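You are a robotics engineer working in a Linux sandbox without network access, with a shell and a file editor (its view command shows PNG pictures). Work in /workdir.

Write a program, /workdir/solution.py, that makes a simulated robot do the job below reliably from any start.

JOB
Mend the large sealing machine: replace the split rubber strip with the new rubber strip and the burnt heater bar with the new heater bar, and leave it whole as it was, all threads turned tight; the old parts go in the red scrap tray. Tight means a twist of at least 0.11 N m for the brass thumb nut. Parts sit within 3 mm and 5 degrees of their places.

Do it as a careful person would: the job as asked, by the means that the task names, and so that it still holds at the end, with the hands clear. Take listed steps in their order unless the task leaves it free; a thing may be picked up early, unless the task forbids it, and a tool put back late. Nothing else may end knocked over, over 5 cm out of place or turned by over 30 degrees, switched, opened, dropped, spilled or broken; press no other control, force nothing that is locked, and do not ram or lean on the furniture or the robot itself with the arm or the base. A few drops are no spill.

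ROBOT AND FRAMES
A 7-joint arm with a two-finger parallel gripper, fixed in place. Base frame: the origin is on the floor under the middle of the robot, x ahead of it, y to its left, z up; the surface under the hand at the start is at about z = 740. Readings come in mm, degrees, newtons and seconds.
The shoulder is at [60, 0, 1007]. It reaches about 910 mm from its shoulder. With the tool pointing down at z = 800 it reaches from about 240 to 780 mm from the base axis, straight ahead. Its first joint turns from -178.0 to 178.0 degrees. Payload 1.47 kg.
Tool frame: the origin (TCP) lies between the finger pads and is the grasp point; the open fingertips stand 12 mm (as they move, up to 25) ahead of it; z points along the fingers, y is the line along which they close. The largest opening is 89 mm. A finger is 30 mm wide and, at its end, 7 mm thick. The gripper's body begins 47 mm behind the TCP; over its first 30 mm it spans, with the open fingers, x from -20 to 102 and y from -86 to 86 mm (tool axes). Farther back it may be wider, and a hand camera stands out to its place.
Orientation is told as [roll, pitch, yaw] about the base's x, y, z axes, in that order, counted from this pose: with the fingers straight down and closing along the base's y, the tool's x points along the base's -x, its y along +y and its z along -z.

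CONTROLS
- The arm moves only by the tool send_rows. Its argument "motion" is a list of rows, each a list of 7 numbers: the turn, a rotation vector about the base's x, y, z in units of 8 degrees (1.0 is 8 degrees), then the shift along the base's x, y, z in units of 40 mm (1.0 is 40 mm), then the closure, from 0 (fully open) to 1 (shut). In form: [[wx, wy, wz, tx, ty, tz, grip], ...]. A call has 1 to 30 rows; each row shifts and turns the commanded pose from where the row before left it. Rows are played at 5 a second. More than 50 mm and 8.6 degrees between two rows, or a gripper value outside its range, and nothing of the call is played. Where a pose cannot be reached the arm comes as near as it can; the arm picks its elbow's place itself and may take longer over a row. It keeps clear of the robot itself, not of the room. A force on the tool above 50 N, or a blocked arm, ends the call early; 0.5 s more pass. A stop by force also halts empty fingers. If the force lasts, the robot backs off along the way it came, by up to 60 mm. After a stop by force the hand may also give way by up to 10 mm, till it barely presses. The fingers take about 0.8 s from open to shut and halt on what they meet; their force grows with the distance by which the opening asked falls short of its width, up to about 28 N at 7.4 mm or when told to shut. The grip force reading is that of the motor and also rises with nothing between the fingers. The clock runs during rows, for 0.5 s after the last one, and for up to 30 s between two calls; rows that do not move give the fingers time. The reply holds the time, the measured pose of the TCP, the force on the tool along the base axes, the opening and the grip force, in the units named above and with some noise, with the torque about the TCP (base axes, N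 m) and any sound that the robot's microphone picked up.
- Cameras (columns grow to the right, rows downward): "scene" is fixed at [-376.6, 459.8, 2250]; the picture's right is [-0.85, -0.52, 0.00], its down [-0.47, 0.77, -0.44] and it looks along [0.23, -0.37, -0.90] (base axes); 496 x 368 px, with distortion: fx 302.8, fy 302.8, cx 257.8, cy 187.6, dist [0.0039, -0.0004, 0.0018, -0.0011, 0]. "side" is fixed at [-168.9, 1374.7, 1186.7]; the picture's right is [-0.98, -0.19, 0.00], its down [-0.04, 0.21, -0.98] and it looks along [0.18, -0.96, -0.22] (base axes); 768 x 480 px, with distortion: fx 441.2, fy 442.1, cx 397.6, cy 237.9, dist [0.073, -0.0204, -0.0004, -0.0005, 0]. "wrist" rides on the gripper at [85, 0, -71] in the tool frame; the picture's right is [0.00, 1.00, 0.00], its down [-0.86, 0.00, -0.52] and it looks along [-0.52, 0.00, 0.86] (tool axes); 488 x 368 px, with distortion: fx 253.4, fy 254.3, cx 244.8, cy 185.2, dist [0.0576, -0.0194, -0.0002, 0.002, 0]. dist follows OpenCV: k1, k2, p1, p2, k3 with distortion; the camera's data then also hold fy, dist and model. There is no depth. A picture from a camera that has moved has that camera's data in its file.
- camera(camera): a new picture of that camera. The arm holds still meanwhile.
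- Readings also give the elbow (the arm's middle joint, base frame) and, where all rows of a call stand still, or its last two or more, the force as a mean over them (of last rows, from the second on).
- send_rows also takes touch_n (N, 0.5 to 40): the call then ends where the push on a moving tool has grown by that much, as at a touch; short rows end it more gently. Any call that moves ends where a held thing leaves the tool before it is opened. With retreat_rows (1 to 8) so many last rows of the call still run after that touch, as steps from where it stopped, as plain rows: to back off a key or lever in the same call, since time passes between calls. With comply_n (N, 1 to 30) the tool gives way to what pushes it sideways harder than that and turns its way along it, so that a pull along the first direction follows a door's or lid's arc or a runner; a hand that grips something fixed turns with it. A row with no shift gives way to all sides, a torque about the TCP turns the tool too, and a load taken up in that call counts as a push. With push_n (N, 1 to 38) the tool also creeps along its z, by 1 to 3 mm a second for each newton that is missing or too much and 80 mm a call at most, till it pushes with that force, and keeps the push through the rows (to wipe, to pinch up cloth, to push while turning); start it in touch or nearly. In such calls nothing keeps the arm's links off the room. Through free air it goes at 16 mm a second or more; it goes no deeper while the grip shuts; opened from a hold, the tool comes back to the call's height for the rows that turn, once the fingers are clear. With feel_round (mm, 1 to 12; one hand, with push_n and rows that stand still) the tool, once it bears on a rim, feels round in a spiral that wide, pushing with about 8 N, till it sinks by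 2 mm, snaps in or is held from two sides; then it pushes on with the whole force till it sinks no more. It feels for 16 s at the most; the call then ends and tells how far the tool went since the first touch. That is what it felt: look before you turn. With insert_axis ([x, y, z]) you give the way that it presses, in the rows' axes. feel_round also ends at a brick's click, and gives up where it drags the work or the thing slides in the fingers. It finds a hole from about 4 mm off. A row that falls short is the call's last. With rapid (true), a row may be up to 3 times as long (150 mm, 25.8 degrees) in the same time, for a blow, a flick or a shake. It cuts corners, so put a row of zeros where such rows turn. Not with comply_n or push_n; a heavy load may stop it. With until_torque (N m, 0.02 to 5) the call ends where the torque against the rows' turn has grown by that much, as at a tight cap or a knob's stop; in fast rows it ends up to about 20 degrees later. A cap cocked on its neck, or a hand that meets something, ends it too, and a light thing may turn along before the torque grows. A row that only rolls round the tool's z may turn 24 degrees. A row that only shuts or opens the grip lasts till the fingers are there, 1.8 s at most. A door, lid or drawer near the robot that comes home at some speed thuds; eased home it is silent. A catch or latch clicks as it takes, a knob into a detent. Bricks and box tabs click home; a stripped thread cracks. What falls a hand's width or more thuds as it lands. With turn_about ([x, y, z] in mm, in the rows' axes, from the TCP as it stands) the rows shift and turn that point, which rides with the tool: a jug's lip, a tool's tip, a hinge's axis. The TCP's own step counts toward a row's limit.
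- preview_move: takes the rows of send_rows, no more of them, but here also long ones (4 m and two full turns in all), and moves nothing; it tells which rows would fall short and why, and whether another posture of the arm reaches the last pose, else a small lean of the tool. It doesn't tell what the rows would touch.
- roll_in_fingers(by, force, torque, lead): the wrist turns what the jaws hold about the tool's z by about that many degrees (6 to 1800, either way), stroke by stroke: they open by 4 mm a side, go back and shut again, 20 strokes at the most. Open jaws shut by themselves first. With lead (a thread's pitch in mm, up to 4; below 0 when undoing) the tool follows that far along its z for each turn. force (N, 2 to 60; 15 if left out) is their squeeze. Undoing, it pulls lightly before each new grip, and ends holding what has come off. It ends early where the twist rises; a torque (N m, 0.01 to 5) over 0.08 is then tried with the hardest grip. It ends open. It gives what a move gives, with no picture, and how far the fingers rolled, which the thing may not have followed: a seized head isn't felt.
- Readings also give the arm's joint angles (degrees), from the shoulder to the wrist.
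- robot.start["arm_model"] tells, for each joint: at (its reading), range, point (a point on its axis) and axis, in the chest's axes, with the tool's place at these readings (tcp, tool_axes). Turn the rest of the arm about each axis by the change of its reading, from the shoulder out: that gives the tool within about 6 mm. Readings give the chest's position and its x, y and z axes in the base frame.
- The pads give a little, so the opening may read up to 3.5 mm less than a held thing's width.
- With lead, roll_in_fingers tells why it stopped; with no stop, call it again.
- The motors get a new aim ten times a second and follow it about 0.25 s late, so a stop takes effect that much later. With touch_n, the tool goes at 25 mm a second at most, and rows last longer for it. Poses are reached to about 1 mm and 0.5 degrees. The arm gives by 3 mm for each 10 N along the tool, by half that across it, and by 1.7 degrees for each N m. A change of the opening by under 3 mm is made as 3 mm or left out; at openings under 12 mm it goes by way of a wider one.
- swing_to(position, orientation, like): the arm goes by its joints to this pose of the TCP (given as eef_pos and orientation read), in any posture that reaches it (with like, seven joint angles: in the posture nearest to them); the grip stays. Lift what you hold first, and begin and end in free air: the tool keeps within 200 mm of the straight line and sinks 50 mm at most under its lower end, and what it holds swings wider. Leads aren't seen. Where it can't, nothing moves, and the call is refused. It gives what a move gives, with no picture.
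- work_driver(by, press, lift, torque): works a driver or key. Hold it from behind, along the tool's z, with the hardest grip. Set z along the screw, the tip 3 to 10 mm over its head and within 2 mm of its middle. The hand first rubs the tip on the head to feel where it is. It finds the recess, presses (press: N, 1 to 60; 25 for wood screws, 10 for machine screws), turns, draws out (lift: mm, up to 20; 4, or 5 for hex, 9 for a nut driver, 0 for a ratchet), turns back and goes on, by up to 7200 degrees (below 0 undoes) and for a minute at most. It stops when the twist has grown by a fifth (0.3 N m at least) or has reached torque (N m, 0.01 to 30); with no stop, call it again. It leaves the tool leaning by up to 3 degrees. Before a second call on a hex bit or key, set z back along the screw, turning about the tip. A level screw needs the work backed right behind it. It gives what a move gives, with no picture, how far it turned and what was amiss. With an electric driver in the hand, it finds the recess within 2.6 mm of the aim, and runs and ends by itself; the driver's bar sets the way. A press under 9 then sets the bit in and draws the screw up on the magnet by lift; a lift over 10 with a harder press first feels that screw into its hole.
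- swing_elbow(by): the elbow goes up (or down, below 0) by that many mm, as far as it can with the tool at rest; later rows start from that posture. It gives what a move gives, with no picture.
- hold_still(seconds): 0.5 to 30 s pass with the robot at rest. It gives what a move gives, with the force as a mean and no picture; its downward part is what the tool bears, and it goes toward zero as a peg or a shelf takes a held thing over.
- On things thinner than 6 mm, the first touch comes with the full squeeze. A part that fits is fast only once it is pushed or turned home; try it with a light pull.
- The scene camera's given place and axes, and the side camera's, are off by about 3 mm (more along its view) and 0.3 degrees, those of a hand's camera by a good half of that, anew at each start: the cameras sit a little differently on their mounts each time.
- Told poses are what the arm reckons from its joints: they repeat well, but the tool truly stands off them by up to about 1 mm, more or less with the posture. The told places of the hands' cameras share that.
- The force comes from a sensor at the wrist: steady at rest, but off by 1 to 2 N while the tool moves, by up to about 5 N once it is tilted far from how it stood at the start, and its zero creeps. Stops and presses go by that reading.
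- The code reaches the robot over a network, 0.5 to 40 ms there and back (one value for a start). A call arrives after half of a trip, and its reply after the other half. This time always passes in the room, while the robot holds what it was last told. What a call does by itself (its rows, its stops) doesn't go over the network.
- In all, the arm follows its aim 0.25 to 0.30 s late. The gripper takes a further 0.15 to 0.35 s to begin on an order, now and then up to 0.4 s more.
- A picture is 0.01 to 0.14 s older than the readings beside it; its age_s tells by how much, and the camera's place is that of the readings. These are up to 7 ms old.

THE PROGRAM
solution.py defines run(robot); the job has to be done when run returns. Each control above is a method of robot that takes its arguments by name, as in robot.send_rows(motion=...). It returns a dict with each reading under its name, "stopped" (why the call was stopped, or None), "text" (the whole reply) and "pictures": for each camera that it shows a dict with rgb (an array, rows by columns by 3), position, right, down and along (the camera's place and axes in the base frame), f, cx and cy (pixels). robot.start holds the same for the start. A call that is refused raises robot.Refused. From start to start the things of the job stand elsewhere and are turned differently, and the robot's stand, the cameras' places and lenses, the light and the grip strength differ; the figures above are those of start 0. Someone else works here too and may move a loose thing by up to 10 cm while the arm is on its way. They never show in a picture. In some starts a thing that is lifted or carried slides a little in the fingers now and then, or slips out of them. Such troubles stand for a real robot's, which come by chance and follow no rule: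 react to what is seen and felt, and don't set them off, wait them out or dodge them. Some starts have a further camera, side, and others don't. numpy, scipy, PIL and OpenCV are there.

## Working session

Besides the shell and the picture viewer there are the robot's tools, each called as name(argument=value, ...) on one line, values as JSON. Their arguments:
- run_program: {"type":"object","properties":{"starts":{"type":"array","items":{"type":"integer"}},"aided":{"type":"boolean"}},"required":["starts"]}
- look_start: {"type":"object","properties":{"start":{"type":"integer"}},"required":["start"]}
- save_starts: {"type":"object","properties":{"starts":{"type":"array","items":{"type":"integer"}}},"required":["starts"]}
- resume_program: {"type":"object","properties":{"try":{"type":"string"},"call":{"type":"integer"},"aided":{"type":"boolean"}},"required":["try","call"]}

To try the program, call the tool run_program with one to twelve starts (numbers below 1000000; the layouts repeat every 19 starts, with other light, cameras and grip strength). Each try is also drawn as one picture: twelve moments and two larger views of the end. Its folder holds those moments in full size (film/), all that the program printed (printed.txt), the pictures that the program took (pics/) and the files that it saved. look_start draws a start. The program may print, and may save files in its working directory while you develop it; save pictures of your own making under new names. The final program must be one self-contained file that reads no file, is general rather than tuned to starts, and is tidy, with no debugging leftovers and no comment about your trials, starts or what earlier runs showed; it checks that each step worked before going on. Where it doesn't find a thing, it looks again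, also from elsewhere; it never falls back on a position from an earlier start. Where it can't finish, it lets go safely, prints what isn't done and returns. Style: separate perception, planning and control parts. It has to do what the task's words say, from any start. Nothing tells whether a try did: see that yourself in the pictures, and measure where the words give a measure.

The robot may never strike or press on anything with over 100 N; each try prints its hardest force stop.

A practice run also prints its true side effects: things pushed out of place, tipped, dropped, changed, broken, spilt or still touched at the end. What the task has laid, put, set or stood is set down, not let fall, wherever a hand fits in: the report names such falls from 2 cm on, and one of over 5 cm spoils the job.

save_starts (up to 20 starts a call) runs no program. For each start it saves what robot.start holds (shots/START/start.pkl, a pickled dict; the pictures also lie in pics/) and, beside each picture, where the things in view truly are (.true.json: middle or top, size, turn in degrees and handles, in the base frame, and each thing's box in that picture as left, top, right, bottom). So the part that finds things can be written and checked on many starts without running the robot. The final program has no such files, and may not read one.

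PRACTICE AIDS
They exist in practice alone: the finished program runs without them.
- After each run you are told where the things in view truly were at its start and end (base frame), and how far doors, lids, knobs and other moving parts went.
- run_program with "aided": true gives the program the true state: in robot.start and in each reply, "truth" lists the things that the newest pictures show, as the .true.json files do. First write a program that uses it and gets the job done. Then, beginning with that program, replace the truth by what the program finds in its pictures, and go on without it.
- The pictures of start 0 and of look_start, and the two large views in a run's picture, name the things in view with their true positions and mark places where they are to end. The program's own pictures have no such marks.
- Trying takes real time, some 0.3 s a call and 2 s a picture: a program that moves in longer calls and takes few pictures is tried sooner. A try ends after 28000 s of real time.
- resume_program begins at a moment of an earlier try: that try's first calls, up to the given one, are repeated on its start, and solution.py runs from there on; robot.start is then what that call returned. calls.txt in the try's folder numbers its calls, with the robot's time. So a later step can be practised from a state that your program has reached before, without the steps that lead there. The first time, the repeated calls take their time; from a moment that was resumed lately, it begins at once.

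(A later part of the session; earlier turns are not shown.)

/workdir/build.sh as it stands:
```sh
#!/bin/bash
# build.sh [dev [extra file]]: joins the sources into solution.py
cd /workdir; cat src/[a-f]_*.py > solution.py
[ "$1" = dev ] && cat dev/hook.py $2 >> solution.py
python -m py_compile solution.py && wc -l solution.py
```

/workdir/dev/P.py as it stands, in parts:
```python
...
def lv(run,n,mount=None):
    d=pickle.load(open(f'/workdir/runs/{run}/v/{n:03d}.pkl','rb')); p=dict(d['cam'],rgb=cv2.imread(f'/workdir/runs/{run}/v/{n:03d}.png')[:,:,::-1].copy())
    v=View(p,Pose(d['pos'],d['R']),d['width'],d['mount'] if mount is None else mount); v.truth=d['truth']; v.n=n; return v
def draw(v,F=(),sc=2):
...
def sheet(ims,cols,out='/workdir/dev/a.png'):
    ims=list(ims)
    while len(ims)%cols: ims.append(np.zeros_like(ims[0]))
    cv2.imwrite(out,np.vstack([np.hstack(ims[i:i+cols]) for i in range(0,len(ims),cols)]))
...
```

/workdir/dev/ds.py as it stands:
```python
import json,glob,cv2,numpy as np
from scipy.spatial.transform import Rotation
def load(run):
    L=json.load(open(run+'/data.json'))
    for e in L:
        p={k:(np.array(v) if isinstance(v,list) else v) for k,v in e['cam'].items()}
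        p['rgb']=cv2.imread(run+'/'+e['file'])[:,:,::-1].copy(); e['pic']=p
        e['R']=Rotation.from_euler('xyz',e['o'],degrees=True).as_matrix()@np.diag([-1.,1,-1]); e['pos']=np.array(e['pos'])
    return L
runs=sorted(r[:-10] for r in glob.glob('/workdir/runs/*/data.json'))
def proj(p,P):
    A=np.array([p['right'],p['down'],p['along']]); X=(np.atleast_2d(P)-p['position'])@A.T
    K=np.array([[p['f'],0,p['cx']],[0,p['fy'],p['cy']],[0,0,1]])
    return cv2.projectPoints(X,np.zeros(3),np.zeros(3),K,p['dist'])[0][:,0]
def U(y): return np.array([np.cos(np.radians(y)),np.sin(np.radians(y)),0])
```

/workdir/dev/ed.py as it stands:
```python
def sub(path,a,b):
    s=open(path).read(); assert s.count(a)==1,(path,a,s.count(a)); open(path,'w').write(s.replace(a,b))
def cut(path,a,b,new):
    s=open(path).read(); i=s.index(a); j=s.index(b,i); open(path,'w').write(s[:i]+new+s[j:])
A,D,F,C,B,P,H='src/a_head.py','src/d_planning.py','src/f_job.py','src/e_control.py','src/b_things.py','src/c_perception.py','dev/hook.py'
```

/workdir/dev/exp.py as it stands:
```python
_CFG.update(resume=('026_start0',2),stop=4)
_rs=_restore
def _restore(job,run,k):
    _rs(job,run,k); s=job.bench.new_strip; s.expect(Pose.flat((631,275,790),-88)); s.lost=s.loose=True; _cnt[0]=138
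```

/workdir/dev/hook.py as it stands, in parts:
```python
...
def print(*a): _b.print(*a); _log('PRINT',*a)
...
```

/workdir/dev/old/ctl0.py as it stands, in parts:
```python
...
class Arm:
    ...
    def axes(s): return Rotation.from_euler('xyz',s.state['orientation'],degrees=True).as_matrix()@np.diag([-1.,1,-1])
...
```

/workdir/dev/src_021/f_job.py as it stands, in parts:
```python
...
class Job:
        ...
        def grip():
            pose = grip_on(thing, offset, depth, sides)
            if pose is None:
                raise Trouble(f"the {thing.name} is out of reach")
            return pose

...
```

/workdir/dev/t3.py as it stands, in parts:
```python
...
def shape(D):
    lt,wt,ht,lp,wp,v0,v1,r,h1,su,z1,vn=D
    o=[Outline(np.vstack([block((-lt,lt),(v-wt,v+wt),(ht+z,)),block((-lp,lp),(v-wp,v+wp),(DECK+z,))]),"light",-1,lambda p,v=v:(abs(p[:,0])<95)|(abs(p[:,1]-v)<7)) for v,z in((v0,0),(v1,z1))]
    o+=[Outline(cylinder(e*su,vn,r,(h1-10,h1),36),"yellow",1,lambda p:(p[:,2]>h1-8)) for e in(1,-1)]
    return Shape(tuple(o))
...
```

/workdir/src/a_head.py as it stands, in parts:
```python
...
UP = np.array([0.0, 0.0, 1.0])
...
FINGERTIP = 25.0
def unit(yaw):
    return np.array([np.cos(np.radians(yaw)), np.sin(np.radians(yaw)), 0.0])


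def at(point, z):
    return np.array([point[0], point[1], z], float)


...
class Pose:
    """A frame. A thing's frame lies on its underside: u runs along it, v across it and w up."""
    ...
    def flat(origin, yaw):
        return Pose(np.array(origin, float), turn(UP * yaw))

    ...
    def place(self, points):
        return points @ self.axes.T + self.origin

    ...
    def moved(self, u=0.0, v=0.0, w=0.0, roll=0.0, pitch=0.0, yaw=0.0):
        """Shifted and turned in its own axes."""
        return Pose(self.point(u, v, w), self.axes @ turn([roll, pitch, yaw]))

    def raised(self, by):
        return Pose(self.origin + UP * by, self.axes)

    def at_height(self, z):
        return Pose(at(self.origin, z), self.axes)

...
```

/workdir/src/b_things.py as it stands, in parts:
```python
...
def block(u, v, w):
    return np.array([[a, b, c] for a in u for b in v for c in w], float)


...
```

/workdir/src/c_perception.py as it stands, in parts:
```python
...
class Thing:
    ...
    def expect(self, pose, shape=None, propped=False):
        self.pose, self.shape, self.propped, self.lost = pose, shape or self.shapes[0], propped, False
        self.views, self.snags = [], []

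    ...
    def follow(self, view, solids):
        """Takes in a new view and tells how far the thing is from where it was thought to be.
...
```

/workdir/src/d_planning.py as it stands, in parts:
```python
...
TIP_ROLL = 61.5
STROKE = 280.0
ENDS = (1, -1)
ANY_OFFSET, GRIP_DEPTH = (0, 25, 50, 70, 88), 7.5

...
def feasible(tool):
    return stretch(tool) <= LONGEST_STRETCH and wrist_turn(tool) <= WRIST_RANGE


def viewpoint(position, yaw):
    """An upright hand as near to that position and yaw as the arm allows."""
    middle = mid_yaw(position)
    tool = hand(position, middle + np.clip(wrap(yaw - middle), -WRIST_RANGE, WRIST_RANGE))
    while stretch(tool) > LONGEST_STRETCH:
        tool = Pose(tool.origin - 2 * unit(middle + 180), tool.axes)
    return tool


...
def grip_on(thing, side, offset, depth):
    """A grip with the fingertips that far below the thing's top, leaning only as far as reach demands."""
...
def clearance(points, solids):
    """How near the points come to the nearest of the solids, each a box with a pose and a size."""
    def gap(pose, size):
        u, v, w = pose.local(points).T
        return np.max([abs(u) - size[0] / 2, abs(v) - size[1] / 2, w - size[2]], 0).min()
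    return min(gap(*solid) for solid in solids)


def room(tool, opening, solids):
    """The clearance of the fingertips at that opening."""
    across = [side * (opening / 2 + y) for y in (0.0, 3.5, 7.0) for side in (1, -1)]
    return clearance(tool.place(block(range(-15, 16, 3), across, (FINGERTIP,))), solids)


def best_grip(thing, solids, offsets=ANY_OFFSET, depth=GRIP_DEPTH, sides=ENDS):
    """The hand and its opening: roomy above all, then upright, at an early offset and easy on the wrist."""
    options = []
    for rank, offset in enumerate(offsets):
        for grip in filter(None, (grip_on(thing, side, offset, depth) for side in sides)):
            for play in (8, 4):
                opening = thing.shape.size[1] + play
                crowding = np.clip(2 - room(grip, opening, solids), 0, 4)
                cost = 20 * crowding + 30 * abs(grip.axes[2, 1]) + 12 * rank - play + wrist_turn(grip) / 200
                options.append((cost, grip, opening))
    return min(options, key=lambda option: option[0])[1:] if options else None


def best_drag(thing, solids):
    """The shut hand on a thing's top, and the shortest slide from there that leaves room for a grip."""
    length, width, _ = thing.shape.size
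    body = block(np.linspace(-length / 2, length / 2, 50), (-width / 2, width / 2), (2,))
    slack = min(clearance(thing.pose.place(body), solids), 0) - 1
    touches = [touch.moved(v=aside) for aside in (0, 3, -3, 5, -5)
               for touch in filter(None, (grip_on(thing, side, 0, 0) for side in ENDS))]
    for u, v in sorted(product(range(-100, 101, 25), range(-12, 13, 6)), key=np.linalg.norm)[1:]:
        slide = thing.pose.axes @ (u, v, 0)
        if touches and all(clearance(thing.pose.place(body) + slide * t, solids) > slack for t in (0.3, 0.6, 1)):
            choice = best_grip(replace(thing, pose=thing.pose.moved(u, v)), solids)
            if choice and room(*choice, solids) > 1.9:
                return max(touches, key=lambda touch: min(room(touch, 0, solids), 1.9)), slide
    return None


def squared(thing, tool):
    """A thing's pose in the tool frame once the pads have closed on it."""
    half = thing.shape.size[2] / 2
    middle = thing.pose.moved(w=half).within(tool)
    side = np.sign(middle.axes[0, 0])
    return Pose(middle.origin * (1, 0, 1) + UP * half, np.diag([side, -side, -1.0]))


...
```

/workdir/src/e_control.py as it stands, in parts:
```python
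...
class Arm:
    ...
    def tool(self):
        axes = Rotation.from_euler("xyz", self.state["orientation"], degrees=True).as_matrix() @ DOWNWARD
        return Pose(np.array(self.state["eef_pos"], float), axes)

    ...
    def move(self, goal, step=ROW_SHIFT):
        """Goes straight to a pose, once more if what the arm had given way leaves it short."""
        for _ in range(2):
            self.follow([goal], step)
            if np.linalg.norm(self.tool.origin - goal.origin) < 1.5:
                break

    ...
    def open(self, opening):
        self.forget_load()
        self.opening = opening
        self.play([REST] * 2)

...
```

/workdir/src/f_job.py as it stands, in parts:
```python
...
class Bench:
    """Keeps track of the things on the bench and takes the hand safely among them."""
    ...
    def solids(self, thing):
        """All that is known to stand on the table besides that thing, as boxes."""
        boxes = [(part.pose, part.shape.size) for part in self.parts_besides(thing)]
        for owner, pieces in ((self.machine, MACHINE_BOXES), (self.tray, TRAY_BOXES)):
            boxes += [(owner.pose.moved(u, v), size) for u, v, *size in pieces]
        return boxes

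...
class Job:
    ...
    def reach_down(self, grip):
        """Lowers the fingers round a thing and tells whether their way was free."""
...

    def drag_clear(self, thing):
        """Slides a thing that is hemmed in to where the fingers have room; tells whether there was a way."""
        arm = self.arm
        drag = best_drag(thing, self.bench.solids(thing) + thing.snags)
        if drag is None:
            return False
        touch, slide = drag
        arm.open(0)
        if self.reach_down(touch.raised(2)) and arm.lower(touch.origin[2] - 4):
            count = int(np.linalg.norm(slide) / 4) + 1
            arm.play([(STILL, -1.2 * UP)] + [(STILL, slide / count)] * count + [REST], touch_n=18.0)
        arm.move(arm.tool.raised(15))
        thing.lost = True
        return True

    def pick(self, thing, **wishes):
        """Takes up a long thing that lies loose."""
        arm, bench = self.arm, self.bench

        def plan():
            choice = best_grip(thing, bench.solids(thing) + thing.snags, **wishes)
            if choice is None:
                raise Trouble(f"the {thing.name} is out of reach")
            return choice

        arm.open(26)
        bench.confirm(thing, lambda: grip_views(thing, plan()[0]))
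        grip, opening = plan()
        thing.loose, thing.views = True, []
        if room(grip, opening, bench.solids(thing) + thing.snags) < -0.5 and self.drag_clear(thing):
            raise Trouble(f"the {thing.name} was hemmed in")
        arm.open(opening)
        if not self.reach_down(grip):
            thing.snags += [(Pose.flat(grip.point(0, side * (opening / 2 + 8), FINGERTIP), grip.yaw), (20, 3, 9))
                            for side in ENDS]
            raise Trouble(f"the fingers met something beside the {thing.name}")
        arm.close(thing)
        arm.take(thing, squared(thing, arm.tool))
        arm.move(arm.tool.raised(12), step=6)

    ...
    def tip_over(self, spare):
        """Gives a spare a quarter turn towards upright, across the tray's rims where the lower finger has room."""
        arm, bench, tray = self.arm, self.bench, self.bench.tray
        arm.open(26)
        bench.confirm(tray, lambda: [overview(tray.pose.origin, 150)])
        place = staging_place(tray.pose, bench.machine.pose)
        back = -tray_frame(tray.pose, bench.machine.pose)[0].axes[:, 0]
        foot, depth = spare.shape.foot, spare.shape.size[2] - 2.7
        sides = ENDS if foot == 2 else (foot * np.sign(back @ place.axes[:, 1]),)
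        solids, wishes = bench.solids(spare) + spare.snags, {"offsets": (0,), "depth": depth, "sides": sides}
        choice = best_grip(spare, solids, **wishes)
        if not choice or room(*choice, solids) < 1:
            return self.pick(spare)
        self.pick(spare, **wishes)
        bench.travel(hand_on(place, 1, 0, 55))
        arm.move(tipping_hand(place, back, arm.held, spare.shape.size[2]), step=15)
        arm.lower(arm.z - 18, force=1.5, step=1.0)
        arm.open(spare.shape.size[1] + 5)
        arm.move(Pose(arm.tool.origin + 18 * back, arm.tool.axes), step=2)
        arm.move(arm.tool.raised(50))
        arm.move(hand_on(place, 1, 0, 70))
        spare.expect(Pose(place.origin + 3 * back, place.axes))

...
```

```bash
cd /workdir; grep -n "> drag_clear" -A11 runs/027_start0/log.txt | cut -c1-190 | head -30
```

```text
100:    > drag_clear new strip
101-     . #162 2r d[0.0 0.0 0.0] t270 p 631.6 275.3 812.3 o -0.4 -0.1 -89.2 F -0.1 -0.4 0.2 T 0.04 -0.03 0.00 w 0.0 q7 -51   
102-     . #163 2r d[2.5 -0.9 -5.3] t271 p 634.1 273.8 806.5 o 0.1 0.1 -89.3 F -0.1 -0.2 0.2 T 0.03 -0.03 -0.02 w 0.0 q7 -51   
103-     . #164 8r d[0.0 0.0 -18.7] touch t273 p 633.6 273.8 787.8 o 0.1 0.1 -89.2 F 0.0 -0.3 0.3 T 0.02 -0.02 -0.01 w 0.0 q7 -50   
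104-     . #165 8r d[0.0 0.0 -10.0] touch t275 p 633.7 274.4 780.4 o 0.0 0.1 -89.2 F -0.2 -0.3 0.7 T 0.01 -0.02 -0.01 w 0.0 q7 -50 stopped in row 7: the force on the tool chang  
105-     . #166 2r d[0.0 0.0 0.8] t276 p 633.8 274.4 781.5 o 0.1 0.1 -89.2 F 0.0 -0.3 0.2 T 0.04 -0.01 -0.01 w 0.0 q7 -50   
106-     . #167 8r d[0.0 0.0 -9.7] touch t277 p 633.8 274.3 780.5 o 0.0 0.1 -89.2 F -0.4 -0.3 0.8 T -0.01 -0.01 0.00 w 0.0 q7 -50 stopped in row 3: the force on the tool chang  
107-     . #168 15r d[11.4 50.1 -1.2] touch t280 p 645.7 325.0 779.0 o 0.1 0.1 -89.2 F -0.1 -0.4 0.1 T 0.04 -0.02 -0.01 w 0.0 q7 -48   
108-     . #169 2r d[0.0 0.0 15.0] t281 p 645.5 325.2 794.5 o 0.1 0.2 -89.2 F -0.1 -0.2 0.1 T 0.01 -0.02 -0.01 w 0.0 q7 -49   
109-PRINT the new strip was hemmed in
110-> fit_strip
111- > fetch new strip
--
334:    > drag_clear new strip
335-     . #212 2r d[0.0 0.0 0.0] t361 p 630.3 275.2 812.2 o 0.1 0.3 -89.1 F -0.2 -0.5 0.0 T 0.07 -0.04 0.00 w 0.0 q7 -43   
336-     . #213 2r d[3.9 -0.3 -5.2] t362 p 634.0 274.4 806.5 o -0.3 0.0 -89.1 F -0.3 -0.5 -0.1 T 0.06 -0.06 -0.02 w 0.0 q7 -44   
337-     . #214 8r d[0.0 0.0 -18.7] touch t364 p 634.9 274.4 788.4 o -0.3 0.0 -89.1 F -0.3 -0.5 0.0 T 0.06 -0.06 0.00 w 0.0 q7 -43   
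338-     . #215 9r d[0.0 0.0 -10.6] touch t366 p 634.6 275.1 780.5 o -0.3 0.0 -89.1 F 0.0 -0.3 0.3 T 0.04 -0.05 0.00 w 0.0 q7 -43 stopped in row 8: the force on the tool chang  
339-     . #216 2r d[0.0 0.0 0.8] t367 p 634.6 274.9 781.3 o -0.3 0.0 -89.1 F -0.4 -0.4 -0.2 T 0.05 -0.08 0.00 w 0.0 q7 -43   
340-     . #217 8r d[0.0 0.0 -9.5] touch t368 p 634.4 274.7 780.5 o -0.3 0.0 -89.1 F -0.4 -0.4 0.1 T 0.04 -0.05 -0.01 w 0.0 q7 -43 stopped in row 3: the force on the tool chang  
341-     . #218 15r d[11.3 50.2 -1.2] touch t372 p 646.8 325.1 778.9 o -0.3 0.0 -89.1 F -0.3 -0.4 -0.1 T 0.04 -0.06 -0.01 w 0.0 q7 -43   
342-     . #219 2r d[0.0 0.0 15.0] t372 p 646.4 325.3 794.7 o -0.3 0.0 -89.1 F -0.1 -0.4 -0.1 T 0.04 -0.02 -0.01 w 0.0 q7 -43   
343-PRINT the new strip was hemmed in
344-> fit_strip
345- > fetch new strip
--
442:    > drag_clear new strip
443-     . #243 2r d[0.0 0.0 0.0] t415 p 630.7 275.5 812.2 o -0.1 -0.1 -89.3 F -0.2 -0.5 -0.1 T 0.07 -0.05 0.00 w 0.0 q7 -44   
444-     . #244 2r d[3.3 -0.9 -5.2] t416 p 634.5 274.5 807.0 o -0.1 -0.1 -89.3 F -0.3 -0.5 -0.1 T 0.05 -0.07 0.01 w 0.0 q7 -45   
445-     . #245 8r d[0.0 0.0 -19.2] touch t418 p 634.7 274.5 788.2 o -0.1 -0.1 -89.3 F -0.2 -0.5 0.0 T 0.06 -0.05 0.00 w 0.0 q7 -44   
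```

```bash
cd /workdir; grep -n "view " runs/027_start0/log.txt | head -8; python - <<'EOF'
exec(open('dev/P.py').read())
vs=[lv('027_start0',n) for n in (2,3,5,6)]
sheet([draw(v,sc=2)[100:650,150:830] for v in vs],2)
EOF
```

```text
8:     view 1
37:    view 2
51:    view 3
67:     view 4
76:      view 5
89:      view 6
116:     view 7
127:    view 8
```

View /workdir/dev/a.png

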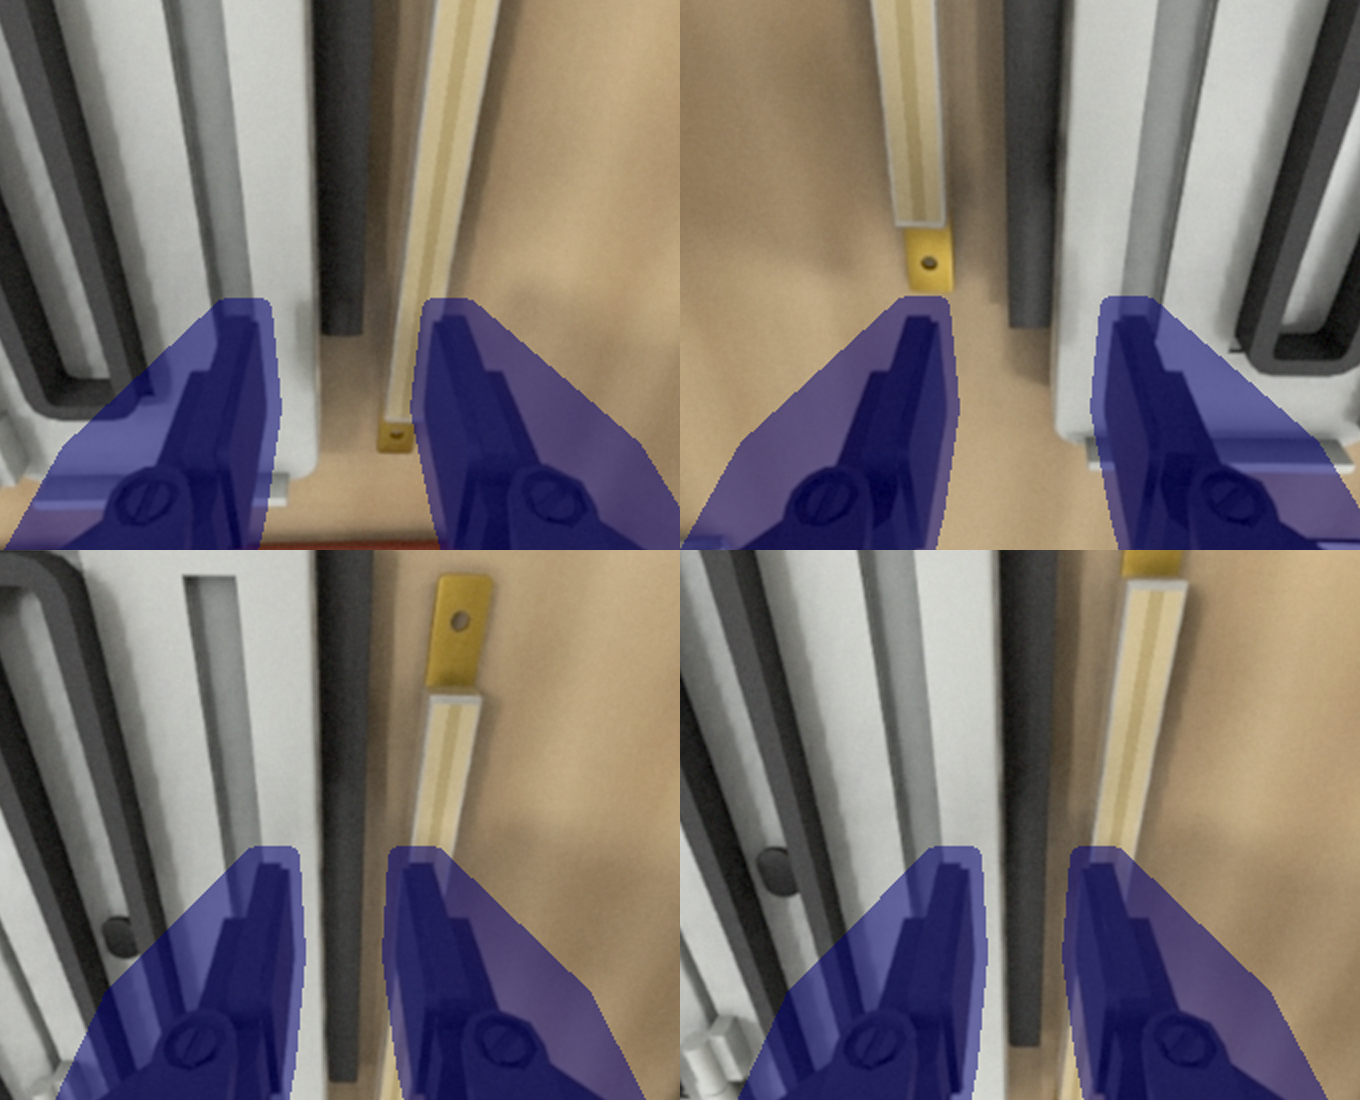

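```bash
cd /workdir; cat > /tmp/e.py <<'EOF'
exec(open('dev/ed.py').read())
cut(D,'def room(','def best_grip(','''def room(tool, opening, solids):
    """The clearance of the fingers at that opening."""
    points = [[x, side * (opening / 2 + y), FINGERTIP - z]
              for x in range(-15, 16, 3) for side in (1, -1) for y, z in FINGER_PROFILE]
    return clearance(tool.place(np.array(points)), solids)


''')
sub(D,'STROKE = 280.0\n','STROKE = 280.0\nFINGER_PROFILE = ((0, 0), (3.5, 0), (7, 0), (10, 7.5), (12.5, 7.5))\n')
sub(D,'for aside in (0, 3, -3, 5, -5)','for aside in sorted(range(-8, 9), key=abs)')
sub(D,'min(room(touch, 0, solids), 1.9))','min(room(touch, 0, solids), 1.2))')
EOF
python /tmp/e.py; ./build.sh dev dev/exp.py
```

```text
1711 solution.py
```

resume_program(try="026_start0", call=138, aided=true)

```text
start 0: the program ran to its end; ended at 962 s after 361 calls; force stops 0; side effects: none; picture: runs/028_start0/film.png
truly, at the start (base frame, mm): large vacuum sealer middle [469.0, 267.0, 758.0], turned -89.0 degrees; new heater bar middle [657.0, 240.0, 746.0], turned -92.0 degrees; brass thumb nut middle [440.0, 388.0, 773.0], turned -89.0 degrees; brass thumb nut middle [443.0, 144.0, 773.0], turned -89.0 degrees; foam ring middle [483.0, 267.0, 768.0], turned -89.0 degrees; foam ring middle [559.0, 268.0, 768.0], turned -89.0 degrees; new rubber strip middle [721.0, 182.0, 747.0], turned -84.0 degrees; split rubber strip middle [601.0, 268.0, 767.0], turned -89.0 degrees; burnt heater bar middle [441.0, 266.0, 767.0], turned -89.0 degrees; scrap top [605.0, -4.0, 744.0], turned -88.0 degrees; red scrap tray middle [605.0, -4.0, 751.0], turned -88.0 degrees
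truly, at the end (base frame, mm): large vacuum sealer middle [468.0, 267.0, 758.0], turned -90.0 degrees; new heater bar middle [658.0, 240.0, 746.0], turned -91.0 degrees; brass thumb nut middle [440.0, 388.0, 773.0], turned -90.0 degrees; brass thumb nut middle [441.0, 144.0, 773.0], turned -90.0 degrees; foam ring middle [482.0, 267.0, 768.0], turned -90.0 degrees; foam ring middle [558.0, 267.0, 768.0], turned -90.0 degrees; new rubber strip middle [638.0, 236.0, 745.0], turned -90.0 degrees; split rubber strip middle [606.0, 21.0, 749.0], turned -178.0 degrees; burnt heater bar middle [440.0, 266.0, 767.0], turned -90.0 degrees; scrap top [606.0, -4.0, 744.0], turned -88.0 degrees; large sealer lid middle [572.0, 267.0, 752.0], turned to 180.0 degrees (shut 0.0, open 180.0); red scrap tray middle [606.0, -4.0, 751.0], turned -88.0 degrees
truly, parts that move: large sealer lid turns from 0 (shut) to 180 (open) degrees: 180 at the start, 180 to 180 on the way, 180 at the end; white card box lid flap turns from 90 (shut) to 0 (open) degrees: 0 at the start, 0 to 0 on the way, 0 at the end; white card box left lid wing turns from 90 (shut) to 0 (open) degrees: 0 at the start, 0 to 0 on the way, 0 at the end; white card box lid turns from 90 (shut) to 0 (open) degrees: 0 at the start, 0 to 0 on the way, 0 at the end; white card box right lid wing turns from 90 (shut) to 0 (open) degrees: 0 at the start, 0 to 0 on the way, 0 at the end
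the new strip was hemmed in
the new strip was hemmed in
the new strip was hemmed in
the new strip was hemmed in
the new strip was not seen at rest
the new strip was not seen at rest
the new strip was not seen at rest
the new strip was not seen at rest
Gave up, as the new strip was not seen at rest. Not done: put in the new strip; press the new strip home.
```

```bash
cd /workdir; grep -n "> drag_clear" -A11 runs/028_start0/log.txt | cut -c1-170 | grep -v "fit_strip\|fetch" ; grep -n "< follow\|< spot\|PRINT" runs/028_start0/log.txt | cut -c1-150 | head -52
```

```text
211:    > drag_clear new strip
212-     . #176 2r d[0.0 0.0 0.0] t289 p 631.6 274.9 811.9 o -0.3 0.1 -89.2 F 0.0 -0.2 0.1 T 0.02 -0.02 0.00 w 0.0 q7 -43   
213-     . #177 30r d[-149.6 -8.3 5.1] t296 p 481.8 266.1 816.6 o 0.1 -0.3 90.3 F -0.1 -0.2 0.1 T 0.02 -0.03 -0.01 w 0.0 q7 131   
214-     . #178 8r d[157.0 8.2 -10.0] t298 p 638.5 274.4 807.3 o 0.1 -0.2 90.6 F -0.4 -0.2 0.0 T 0.02 -0.07 0.01 w 0.0 q7 125   
215-     . #179 8r d[0.0 0.0 -19.5] touch t300 p 638.4 274.8 787.3 o 0.1 -0.2 90.6 F -0.1 -0.3 0.1 T 0.03 -0.04 -0.01 w 0.0 q7 126   
216-     . #180 8r d[0.0 0.0 -9.5] touch t302 p 638.0 275.0 777.5 o 0.1 -0.2 90.6 F -0.1 -0.3 0.2 T 0.02 -0.03 -0.01 w 0.0 q7 126   
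217-     . #181 5r d[0.0 0.0 -5.7] touch t303 p 638.0 274.9 775.5 o 0.1 -0.2 90.6 F 0.0 -0.4 0.4 T 0.02 -0.02 0.00 w 0.0 q7 126 stopped in row 4: the force on the tool ch
218-     . #182 28r d[1.2 -100.0 -1.2] touch t310 p 639.0 174.2 775.3 o 0.0 -0.2 90.5 F 1.0 0.6 2.8 T -0.02 -0.06 0.00 w 0.0 q7 118   
219-     . #183 2r d[0.0 0.0 15.0] t310 p 638.5 175.4 789.0 o 0.1 -0.2 90.6 F -0.1 -0.4 0.2 T 0.04 -0.03 -0.01 w 0.0 q7 117   
220-     . #184 2r d[0.5 -1.2 1.3] t311 p 639.1 174.7 790.6 o 0.1 -0.2 90.6 F -0.2 -0.3 0.0 T 0.04 -0.04 -0.02 w 0.0 q7 117   
221-PRINT the new strip was hemmed in
--
447:    > drag_clear new strip
448-     . #228 2r d[0.0 0.0 0.0] t397 p 629.3 267.9 815.6 o -0.2 0.1 -89.4 F -0.2 -0.5 0.0 T 0.05 -0.05 0.00 w 0.0 q7 -38   
449-     . #229 30r d[-147.3 -1.3 1.4] t403 p 482.1 266.6 816.9 o 0.1 -0.1 91.0 F -0.2 -0.6 -0.3 T 0.07 -0.04 0.00 w 0.0 q7 137   
450-     . #230 8r d[157.4 -1.9 -10.0] t405 p 639.5 265.2 806.9 o 0.1 -0.1 91.0 F -0.1 -0.5 0.0 T 0.06 -0.04 0.00 w 0.0 q7 129   
451-     . #231 8r d[0.0 0.0 -19.1] touch t407 p 639.6 264.6 788.3 o 0.1 -0.1 91.0 F -0.3 -0.4 0.1 T 0.05 -0.06 -0.01 w 0.0 q7 129   
452-     . #232 8r d[0.0 0.0 -10.5] touch t410 p 639.4 264.6 777.6 o 0.1 -0.1 91.0 F -0.1 -0.5 -0.1 T 0.07 -0.04 0.01 w 0.0 q7 129   
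453-     . #233 5r d[0.0 0.0 -5.8] touch t411 p 640.1 264.7 775.3 o 0.1 -0.1 91.0 F -0.2 -0.4 0.1 T 0.06 -0.05 0.00 w 0.0 q7 129 stopped in row 4: the force on the tool c
454-     . #234 28r d[2.0 -100.0 -1.2] touch t417 p 642.4 165.8 775.4 o 0.1 -0.1 90.9 F -0.4 1.2 2.6 T 0.05 -0.04 -0.01 w 0.0 q7 121   
455-     . #235 2r d[0.0 0.0 15.0] t418 p 641.9 165.9 788.2 o 0.1 -0.1 91.0 F 0.0 -0.4 -0.3 T 0.04 -0.01 -0.01 w 0.0 q7 121   
456-     . #236 2r d[0.5 -0.1 2.2] t419 p 642.4 166.2 791.0 o 0.1 -0.1 91.0 F -0.1 -0.5 -0.2 T 0.05 -0.04 -0.01 w 0.0 q7 121   
457-PRINT the new strip was hemmed in
--
612:    > drag_clear new strip
613-     . #275 2r d[0.0 0.0 0.0] t495 p 634.5 257.5 812.5 o 0.2 -0.2 -89.9 F -0.1 -0.4 0.0 T 0.03 -0.02 -0.01 w 0.0 q7 -40   
614-     . #276 30r d[-152.5 9.1 4.5] t502 p 482.2 267.1 816.9 o -0.2 -0.1 90.2 F 0.2 0.0 0.1 T -0.01 0.00 -0.01 w 0.0 q7 136   
615-     . #277 8r d[157.3 -9.6 -10.0] t504 p 639.6 257.0 806.8 o -0.3 -0.1 90.5 F -0.1 -0.5 -0.1 T 0.04 -0.03 0.01 w 0.0 q7 128   
616-     . #278 8r d[0.0 0.0 -19.0] touch t506 p 639.7 257.1 787.9 o -0.3 -0.1 90.4 F 0.0 -0.4 0.1 T 0.04 -0.03 0.00 w 0.0 q7 128   
617-     . #279 8r d[0.0 0.0 -10.1] touch t508 p 639.6 257.0 777.8 o -0.3 -0.1 90.4 F 0.0 -0.4 0.0 T 0.04 -0.02 0.00 w 0.0 q7 128   
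618-     . #280 5r d[0.0 0.0 -6.0] touch t509 p 639.9 256.8 775.5 o -0.3 -0.1 90.4 F -0.1 -0.4 0.0 T 0.03 -0.04 0.00 w 0.0 q7 128 stopped in row 4: the force on the tool 
619-     . #281 27r d[0.4 -100.0 -1.2] touch t515 p 639.4 156.6 775.3 o -0.2 -0.1 90.4 F -0.2 1.5 2.9 T 0.04 0.01 -0.01 w 0.0 q7 120   
620-     . #282 2r d[0.0 0.0 15.0] t516 p 639.3 156.7 789.2 o -0.3 -0.1 90.4 F 0.2 -0.5 -0.1 T 0.04 -0.02 0.00 w 0.0 q7 120   
621-PRINT the new strip was hemmed in
--
739:    > drag_clear new strip
740-     . #307 2r d[0.0 0.0 0.0] t565 p 627.9 239.9 816.0 o 0.1 -0.1 -89.1 F -0.3 -0.3 -0.1 T 0.02 -0.06 0.00 w 0.0 q7 -43   
741-     . #308 30r d[-145.9 26.7 1.0] t572 p 482.3 266.0 817.1 o -0.2 0.1 90.1 F -0.2 -0.3 -0.2 T 0.00 -0.05 0.00 w 0.0 q7 134   
742-     . #309 8r d[155.0 -22.6 -10.0] t574 p 636.6 244.1 806.7 o -0.2 0.1 90.3 F -0.2 -0.3 -0.2 T 0.01 -0.05 0.00 w 0.0 q7 125   
743-     . #310 7r d[0.0 0.0 -15.7] touch t576 p 637.1 244.3 791.8 o -0.2 0.1 90.3 F -0.3 -0.3 0.1 T 0.02 -0.08 0.01 w 0.0 q7 125   
744-     . #311 9r d[0.0 0.0 -10.8] touch t578 p 636.8 243.5 781.2 o -0.2 0.1 90.3 F -0.3 -0.1 -0.1 T 0.00 -0.06 0.00 w 0.0 q7 126   
745-     . #312 6r d[0.0 0.0 -6.2] touch t580 p 636.9 243.7 775.5 o -0.2 0.1 90.3 F -0.2 -0.3 0.1 T 0.02 -0.05 0.01 w 0.0 q7 126 stopped in row 6: the force on the tool c
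746-     . #313 21r d[0.6 -75.0 -1.2] touch t585 p 637.2 169.5 775.3 o -0.3 0.0 90.3 F 0.4 2.3 2.9 T 0.06 -0.07 0.02 w 0.0 q7 120   
747-     . #314 2r d[0.0 0.0 15.0] t586 p 637.1 169.3 789.0 o -0.2 0.1 90.2 F -0.1 -0.4 -0.2 T 0.04 -0.03 0.00 w 0.0 q7 120   
748-PRINT the new strip was hemmed in
16:   < spot True new strip 635.0 228.5 740.0 y90.6 p-0.0 foot 1 TRUE 631 276 745 y-89 t90 740 751
25:  < follow inf new strip 635.0 228.5 740.0 y90.6 p-0.0 foot 1 TRUE 631 276 745 y-89 t90 740 751
79:   < spot False new strip 635.0 228.5 740.0 y90.6 p-0.0 foot 1 TRUE 631 276 745 y-89 t90 740 751
133:   < spot False new strip 635.0 228.5 740.0 y90.6 p-0.0 foot 1 TRUE 631 276 745 y-89 t90 740 751
146:   < spot True new strip 630.4 273.0 740.0 y90.7 p-0.0 foot 2 TRUE 631 276 745 y-89 t90 740 751
159:  < follow 0.7 new strip 630.9 275.5 740.0 y90.7 p-0.0 foot -1 TRUE 631 276 745 y-89 t90 740 751
173:  < follow 0.3 new strip 630.9 275.0 740.0 y90.7 p-0.0 foot -1 TRUE 631 276 745 y-89 t90 740 751
182:   < follow 1.3 scrap tray 606.7 -6.0 740.0 y2.3 p-0.0 foot 0 TRUE 606 -4 751 y-88 t0 740 762
197:    < follow 0.3 new strip 631.0 274.8 740.0 y90.7 p-0.0 foot -1 TRUE 631 276 745 y-89 t90 740 751
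210:    < follow 0.2 new strip 631.0 274.7 740.0 y90.7 p-0.0 foot -1 TRUE 631 276 745 y-89 t90 740 751
221:PRINT the new strip was hemmed in
237:   < spot True new strip 634.4 230.5 740.0 y90.6 p-0.0 foot 1 TRUE 632 266 745 y-90 t90 740 751
250:  < follow 3.9 new strip 631.5 217.4 740.0 y90.6 p-0.0 foot -1 TRUE 632 266 745 y-90 t90 740 751
260:  < follow inf new strip 631.5 217.4 740.0 y90.6 p-0.0 foot -1 TRUE 632 266 745 y-90 t90 740 751
315:   < spot False new strip 631.5 217.4 740.0 y90.6 p-0.0 foot -1 TRUE 632 266 745 y-90 t90 740 751
369:   < spot False new strip 631.5 217.4 740.0 y90.6 p-0.0 foot -1 TRUE 632 266 745 y-90 t90 740 751
382:   < spot True new strip 632.5 265.6 740.0 y90.6 p-0.0 foot -1 TRUE 632 266 745 y-90 t90 740 751
395:  < follow 0.3 new strip 632.7 265.6 740.0 y90.5 p-0.0 foot -1 TRUE 632 266 745 y-90 t90 740 751
409:  < follow 5.0 new strip 629.6 267.9 740.0 y90.5 p-0.0 foot 2 TRUE 632 266 745 y-90 t90 740 751
418:   < follow 0.2 scrap tray 606.6 -5.9 740.0 y2.3 p-0.0 foot 0 TRUE 606 -4 751 y-88 t0 740 762
433:    < follow 3.8 new strip 632.9 264.6 740.0 y90.2 p-0.0 foot -1 TRUE 632 266 745 y-90 t90 740 751
446:    < follow 1.5 new strip 631.4 264.6 740.0 y91.2 p-0.0 foot -1 TRUE 632 266 745 y-90 t90 740 751
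457:PRINT the new strip was hemmed in
473:   < spot True new strip 634.4 218.3 740.0 y89.3 p-0.0 foot 0 TRUE 634 258 745 y-90 t90 740 751
486:  < follow 6.7 new strip 630.1 221.6 740.0 y90.6 p-0.0 foot 2 TRUE 634 258 745 y-90 t90 740 751
499:  < follow 0.8 new strip 630.2 221.6 740.0 y90.5 p-0.0 foot 2 TRUE 634 258 745 y-90 t90 740 751
509:  < follow inf new strip 630.2 221.6 740.0 y90.5 p-0.0 foot 2 TRUE 634 258 745 y-90 t90 740 751
546:   < spot True new strip 634.2 256.7 740.0 y90.4 p-0.0 foot -1 TRUE 634 258 745 y-90 t90 740 751
559:  < follow 1.0 new strip 631.1 257.4 740.0 y90.6 p-0.0 foot -1 TRUE 634 258 745 y-90 t90 740 751
573:  < follow 3.6 new strip 634.0 257.5 740.0 y90.3 p-0.0 foot -1 TRUE 634 258 745 y-90 t90 740 751
583:   < follow 0.1 scrap tray 606.4 -6.0 740.0 y2.3 p-0.0 foot 0 TRUE 606 -4 751 y-88 t0 740 762
598:    < follow 0.6 new strip 634.4 257.0 740.0 y90.3 p-0.0 foot 1 TRUE 634 258 745 y-90 t90 740 751
611:    < follow 0.6 new strip 634.4 257.0 740.0 y90.2 p-0.0 foot -1 TRUE 634 258 745 y-90 t90 740 751
621:PRINT the new strip was hemmed in
673:   < spot True new strip 633.7 242.0 740.0 y90.6 p-0.0 foot -1 TRUE 637 243 745 y-90 t90 740 751
686:  < follow 3.8 new strip 629.9 244.8 740.0 y90.6 p-0.0 foot 2 TRUE 637 243 745 y-90 t90 740 751
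700:  < follow 2.5 new strip 627.5 239.5 740.0 y90.7 p-0.0 foot 2 TRUE 637 243 745 y-90 t90 740 751
710:   < follow 0.2 scrap tray 606.5 -5.9 740.0 y2.3 p-0.0 foot 0 TRUE 606 -4 751 y-88 t0 740 762
725:    < follow 3.4 new strip 629.0 243.9 740.0 y90.4 p-0.0 foot 0 TRUE 637 243 745 y-90 t90 740 751
738:    < follow 0.8 new strip 629.0 243.9 740.0 y90.5 p-0.0 foot 0 TRUE 637 243 745 y-90 t90 740 751
748:PRINT the new strip was hemmed in
794:   < spot True new strip 629.5 246.0 764.4 y90.3 p-0.0 foot -1 TRUE 638 236 745 y-90 t90 740 751
809:  < follow 3.3 new strip 627.5 238.0 740.0 y90.9 p-0.0 foot 2 TRUE 638 236 745 y-90 t90 740 751
821:  < follow inf new strip 627.5 238.0 740.0 y90.9 p-0.0 foot 2 TRUE 638 236 745 y-90 t90 740 751
864:   < spot True new strip 629.2 246.1 764.4 y90.3 p-0.0 foot -1 TRUE 638 236 745 y-90 t90 740 751
879:  < follow 2.3 new strip 628.5 238.0 740.0 y90.4 p-0.0 foot 2 TRUE 638 236 745 y-90 t90 740 751
895:  < follow 8.5 new strip 627.0 268.1 764.4 y88.9 p-0.0 foot 0 TRUE 638 236 745 y-90 t90 740 751
910:  < follow 1.6 new strip 627.1 271.2 764.4 y89.0 p-0.0 foot 0 TRUE 638 236 745 y-90 t90 740 751
922:  < follow inf new strip 627.1 271.2 764.4 y89.0 p-0.0 foot 0 TRUE 638 236 745 y-90 t90 740 751
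976:   < spot True new strip 629.1 248.4 764.4 y90.3 p-0.0 foot -1 TRUE 638 236 745 y-90 t90 740 751
991:  < follow 0.9 new strip 628.7 245.1 740.0 y90.2 p-0.0 foot 2 TRUE 638 236 745 y-90 t90 740 751
1007:  < follow 6.6 new strip 627.2 269.5 764.4 y88.9 p-0.0 foot 0 TRUE 638 236 745 y-90 t90 740 751
```

```bash
cd /workdir; cat > /tmp/e.py <<'EOF'
exec(open('dev/ed.py').read())
cut(D,'def best_drag(','def squared(','''def best_push(thing, solids):
    """The shut hand behind a thing's end, and the shortest push along it that leaves room for a grip."""
    length, width, height = thing.shape.size
    body = thing.pose.place(block(np.linspace(-length / 2, length / 2, 50), (-width / 4, width / 4), (2,)))
    for distance, way, side in product(range(20, 161, 20), ENDS, ENDS):
        ahead = way * thing.pose.axes[:, 0]
        start = grip_on(thing, side, -way * side * (length / 2 + 22), height - 1.5)
        choice = best_grip(replace(thing, pose=thing.pose.moved(way * distance)), solids)
        if start and choice and room(*choice, solids) > 1.9 and clearance(body + ahead * distance, solids) > -1:
            for aside in sorted(range(-9, 10), key=abs):
                lane = [start.moved(v=aside).shifted(ahead * u) for u in range(0, distance + 21, 20)]
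                if all(room(tool, 0, solids) > 1.2 and feasible(tool) for tool in lane):
                    return lane[0], lane[-1]
    return None


''')
sub(A,'''    def raised(self, by):
        return Pose(self.origin + UP * by, self.axes)
''','''    def shifted(self, vector):
        return Pose(self.origin + vector, self.axes)

    def raised(self, by):
        return self.shifted(UP * by)
''')
sub(D,'tool = Pose(tool.origin - 2 * unit(middle + 180), tool.axes)','tool = tool.shifted(2 * unit(middle))')
sub(F,'arm.move(Pose(arm.tool.origin + 18 * back, arm.tool.axes), step=2)','arm.move(arm.tool.shifted(18 * back), step=2)')
sub(F,'spare.expect(Pose(place.origin + 3 * back, place.axes))','spare.expect(place.shifted(3 * back))')
cut(F,'    def drag_clear(','    def pick(','''    def push_clear(self, thing):
        """Pushes a thing that is hemmed in to where the fingers have room; tells whether there was a way."""
        arm = self.arm
        push = best_push(thing, self.bench.solids(thing) + thing.snags)
        if push is None:
            return False
        start, end = push
        arm.open(0)
        if self.reach_down(start):
            arm.follow([end.at_height(arm.z)], step=5, touch_n=6.0)
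            thing.pose = thing.pose.shifted(at(arm.tool.origin - start.origin, 0))
        arm.move(arm.tool.raised(25))
        thing.lost = True
        return True

''')
sub(F,'self.drag_clear(thing)','self.push_clear(thing)')
EOF
python /tmp/e.py; ./build.sh dev dev/exp.py
```

```text
1714 solution.py
```

resume_program(try="026_start0", call=138, aided=true)

```text
start 0: the program ran to its end; ended at 608 s after 215 calls; force stops 0; side effects: none; picture: runs/029_start0/film.png
truly, at the start (base frame, mm): large vacuum sealer middle [469.0, 267.0, 758.0], turned -89.0 degrees; new heater bar middle [657.0, 240.0, 746.0], turned -92.0 degrees; brass thumb nut middle [440.0, 388.0, 773.0], turned -89.0 degrees; brass thumb nut middle [443.0, 144.0, 773.0], turned -89.0 degrees; foam ring middle [483.0, 267.0, 768.0], turned -89.0 degrees; foam ring middle [559.0, 268.0, 768.0], turned -89.0 degrees; new rubber strip middle [721.0, 182.0, 747.0], turned -84.0 degrees; split rubber strip middle [601.0, 268.0, 767.0], turned -89.0 degrees; burnt heater bar middle [441.0, 266.0, 767.0], turned -89.0 degrees; scrap top [605.0, -4.0, 744.0], turned -88.0 degrees; red scrap tray middle [605.0, -4.0, 751.0], turned -88.0 degrees
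truly, at the end (base frame, mm): large vacuum sealer middle [469.0, 267.0, 758.0], turned -89.0 degrees; new heater bar middle [657.0, 240.0, 746.0], turned -92.0 degrees; brass thumb nut middle [440.0, 388.0, 773.0], turned -89.0 degrees; brass thumb nut middle [443.0, 144.0, 773.0], turned -89.0 degrees; foam ring middle [483.0, 267.0, 768.0], turned -89.0 degrees; foam ring middle [559.0, 268.0, 768.0], turned -89.0 degrees; new rubber strip middle [631.0, 276.0, 745.0], turned -89.0 degrees; split rubber strip middle [606.0, 21.0, 749.0], turned -178.0 degrees; burnt heater bar middle [441.0, 266.0, 767.0], turned -89.0 degrees; scrap top [606.0, -4.0, 744.0], turned -88.0 degrees; large sealer lid middle [573.0, 268.0, 752.0], turned to 180.0 degrees (shut 0.0, open 180.0); red scrap tray middle [606.0, -4.0, 751.0], turned -88.0 degrees; white card box lid flap middle [513.0, 519.0, 741.0], turned to 0.0 degrees (shut 90.0, open 0.0)
truly, parts that move: large sealer lid turns from 0 (shut) to 180 (open) degrees: 180 at the start, 180 to 180 on the way, 180 at the end; white card box lid flap turns from 90 (shut) to 0 (open) degrees: 0 at the start, 0 to 0 on the way, 0 at the end; white card box left lid wing turns from 90 (shut) to 0 (open) degrees: 0 at the start, 0 to 0 on the way, 0 at the end; white card box lid turns from 90 (shut) to 0 (open) degrees: 0 at the start, 0 to 0 on the way, 0 at the end; white card box right lid wing turns from 90 (shut) to 0 (open) degrees: 0 at the start, 0 to 0 on the way, 0 at the end
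the fingers met something beside the new strip
the fingers met something beside the new strip
the fingers met something beside the new strip
the fingers met something beside the new strip
the fingers met something beside the new strip
the fingers met something beside the new strip
the fingers met something beside the new strip
the fingers met something beside the new strip
Gave up, as the fingers met something beside the new strip. Not done: put in the new strip; press the new strip home.
```

```bash
cd /workdir; cat > dev/st.py <<'EOF'
exec(open('/workdir/dev/P.py').read())
class _A: load=None
def bench_at(run,k):
    d=pickle.load(open(f'/workdir/runs/{run}/state{k}.pkl','rb')); b=Bench(_A())
    T=[b.machine,b.tray,b.new_strip,b.old_strip,b.new_bar,b.old_bar,b.nuts[1],b.nuts[-1]]
    for t,x in zip(T,d['things']):
        vars(t).update(x); t.pose=None if x['pose'] is None else Pose(*x['pose']); t.shape=t.shapes[x['shape'][0]] if x['shape'] else None
    return b
EOF
python - <<'EOF'
exec(open('dev/st.py').read())
b=bench_at('026_start0',2); s=b.new_strip; s.expect(Pose.flat((631,275,740),90.7),s.shapes[2]); S=b.solids(s)
print(b.machine.pose.origin,b.machine.pose.yaw,b.new_bar.pose.origin,b.new_bar.pose.yaw,b.tray.pose.origin)
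for way in ENDS:
  for d in (40,80,120,160):
    c=best_grip(replace(s,pose=s.pose.moved(way*d)),S); print(way,d,round(room(*c,S),1),end=' | ')
  print()
  st=grip_on(s,1,-way*127,9.3)
  for aside in range(-9,10,3): print(aside,[round(room(st.moved(v=aside).shifted(way*s.pose.axes[:,0]*u),0,S),1) for u in range(0,141,20)])
EOF
```

```text
[442.03 266.12 740.15] -89.29722440601294 [657.93 239.07 740.  ] 88.41896465949425 [606.28  -6.34 740.  ]
1 40 -13.8 | 1 80 6.6 | 1 120 8.6 | 1 160 23.6 | 
-9 [np.float64(-15.4), np.float64(-15.4), np.float64(-15.4), np.float64(-15.4), np.float64(-15.4), np.float64(-15.4), np.float64(-15.4), np.float64(-15.4)]
-6 [np.float64(-12.4), np.float64(-12.4), np.float64(-12.4), np.float64(-12.4), np.float64(-12.4), np.float64(-12.4), np.float64(-12.4), np.float64(-12.4)]
-3 [np.float64(-9.4), np.float64(-9.4), np.float64(-9.4), np.float64(-9.4), np.float64(-9.4), np.float64(-9.4), np.float64(-9.4), np.float64(-9.4)]
0 [np.float64(-6.4), np.float64(-6.4), np.float64(-6.4), np.float64(-6.4), np.float64(-6.4), np.float64(-6.4), np.float64(-6.4), np.float64(-6.4)]
3 [np.float64(-3.4), np.float64(-3.4), np.float64(-3.4), np.float64(-3.4), np.float64(-3.4), np.float64(-3.4), np.float64(-3.4), np.float64(-3.4)]
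6 [np.float64(-3.1), np.float64(-2.3), np.float64(-1.5), np.float64(-0.7), np.float64(-0.4), np.float64(-0.4), np.float64(-0.4), np.float64(-0.4)]
9 [np.float64(-4.0), np.float64(-4.0), np.float64(-4.0), np.float64(-3.7), np.float64(-2.9), np.float64(-2.1), np.float64(-1.3), np.float64(-0.5)]
-1 40 -13.8 | -1 80 -13.7 | -1 120 5.8 | -1 160 0.8 | 
-9 [np.float64(-15.4), np.float64(-15.4), np.float64(-15.4), np.float64(-15.4), np.float64(-15.4), np.float64(-15.4), np.float64(-15.4), np.float64(-15.4)]
-6 [np.float64(-12.4), np.float64(-12.4), np.float64(-12.4), np.float64(-12.4), np.float64(-12.4), np.float64(-12.4), np.float64(-12.4), np.float64(-12.4)]
-3 [np.float64(-9.4), np.float64(-9.4), np.float64(-9.4), np.float64(-9.4), np.float64(-9.4), np.float64(-9.4), np.float64(-9.4), np.float64(-9.4)]
0 [np.float64(-6.4), np.float64(-6.4), np.float64(-6.4), np.float64(-6.4), np.float64(-6.4), np.float64(-6.4), np.float64(-6.4), np.float64(-6.4)]
3 [np.float64(-3.4), np.float64(-3.4), np.float64(-3.4), np.float64(-3.4), np.float64(-3.4), np.float64(-3.4), np.float64(-3.4), np.float64(-3.4)]
6 [np.float64(-0.4), np.float64(-0.4), np.float64(-0.4), np.float64(-0.4), np.float64(-0.4), np.float64(-0.4), np.float64(-0.4), np.float64(-0.4)]
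9 [np.float64(2.6), np.float64(2.6), np.float64(2.4), np.float64(1.6), np.float64(0.8), np.float64(0.0), np.float64(-0.8), np.float64(-1.6)]
```

```bash
cd /workdir; cat > /tmp/e.py <<'EOF'
exec(open('dev/ed.py').read())
cut(D,'def best_push(','def squared(','''def best_push(thing, solids):
    """The shut hand behind a thing's end and where it ends the shortest push that leaves room for a grip."""
    length, width, _ = thing.shape.size
    body = thing.pose.place(block(np.linspace(-length / 2, length / 2, 50), (-width / 4, width / 4), (2,)))

    def lane_room(lane):
        return min(1.5, *(room(tool, 0, solids) if feasible(tool) else 0 for tool in lane))

    for distance, way, side in product(range(20, 161, 20), ENDS, ENDS):
        ahead = way * thing.pose.axes[:, 0]
        start = grip_on(thing, side, -way * side * (length / 2 + 22), 4.5)
        choice = best_grip(replace(thing, pose=thing.pose.moved(way * distance)), solids)
        if start and choice and room(*choice, solids) > 1.9 and clearance(body + ahead * distance, solids) > -1:
            lane = max(([start.moved(v=aside).shifted(ahead * u) for u in range(0, distance + 21, 20)]
                        for aside in sorted(range(-9, 10), key=abs)), key=lane_room)
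            if lane_room(lane) > 0.4:
                return lane[0], lane[-1]
    return None


''')
EOF
python /tmp/e.py; ./build.sh dev dev/exp.py; python - <<'EOF'
exec(open('dev/st.py').read())
import time
b=bench_at('026_start0',2); s=b.new_strip; s.expect(Pose.flat((631,275,740),90.7),s.shapes[2]); S=b.solids(s)
t=time.time(); r=best_push(s,S); print(r[0].origin,r[1].origin,time.time()-t)
EOF
```

```text
1718 solution.py
[639.55 148.09 771.3 ] [638.33 248.09 771.3 ] 0.31957387924194336
```

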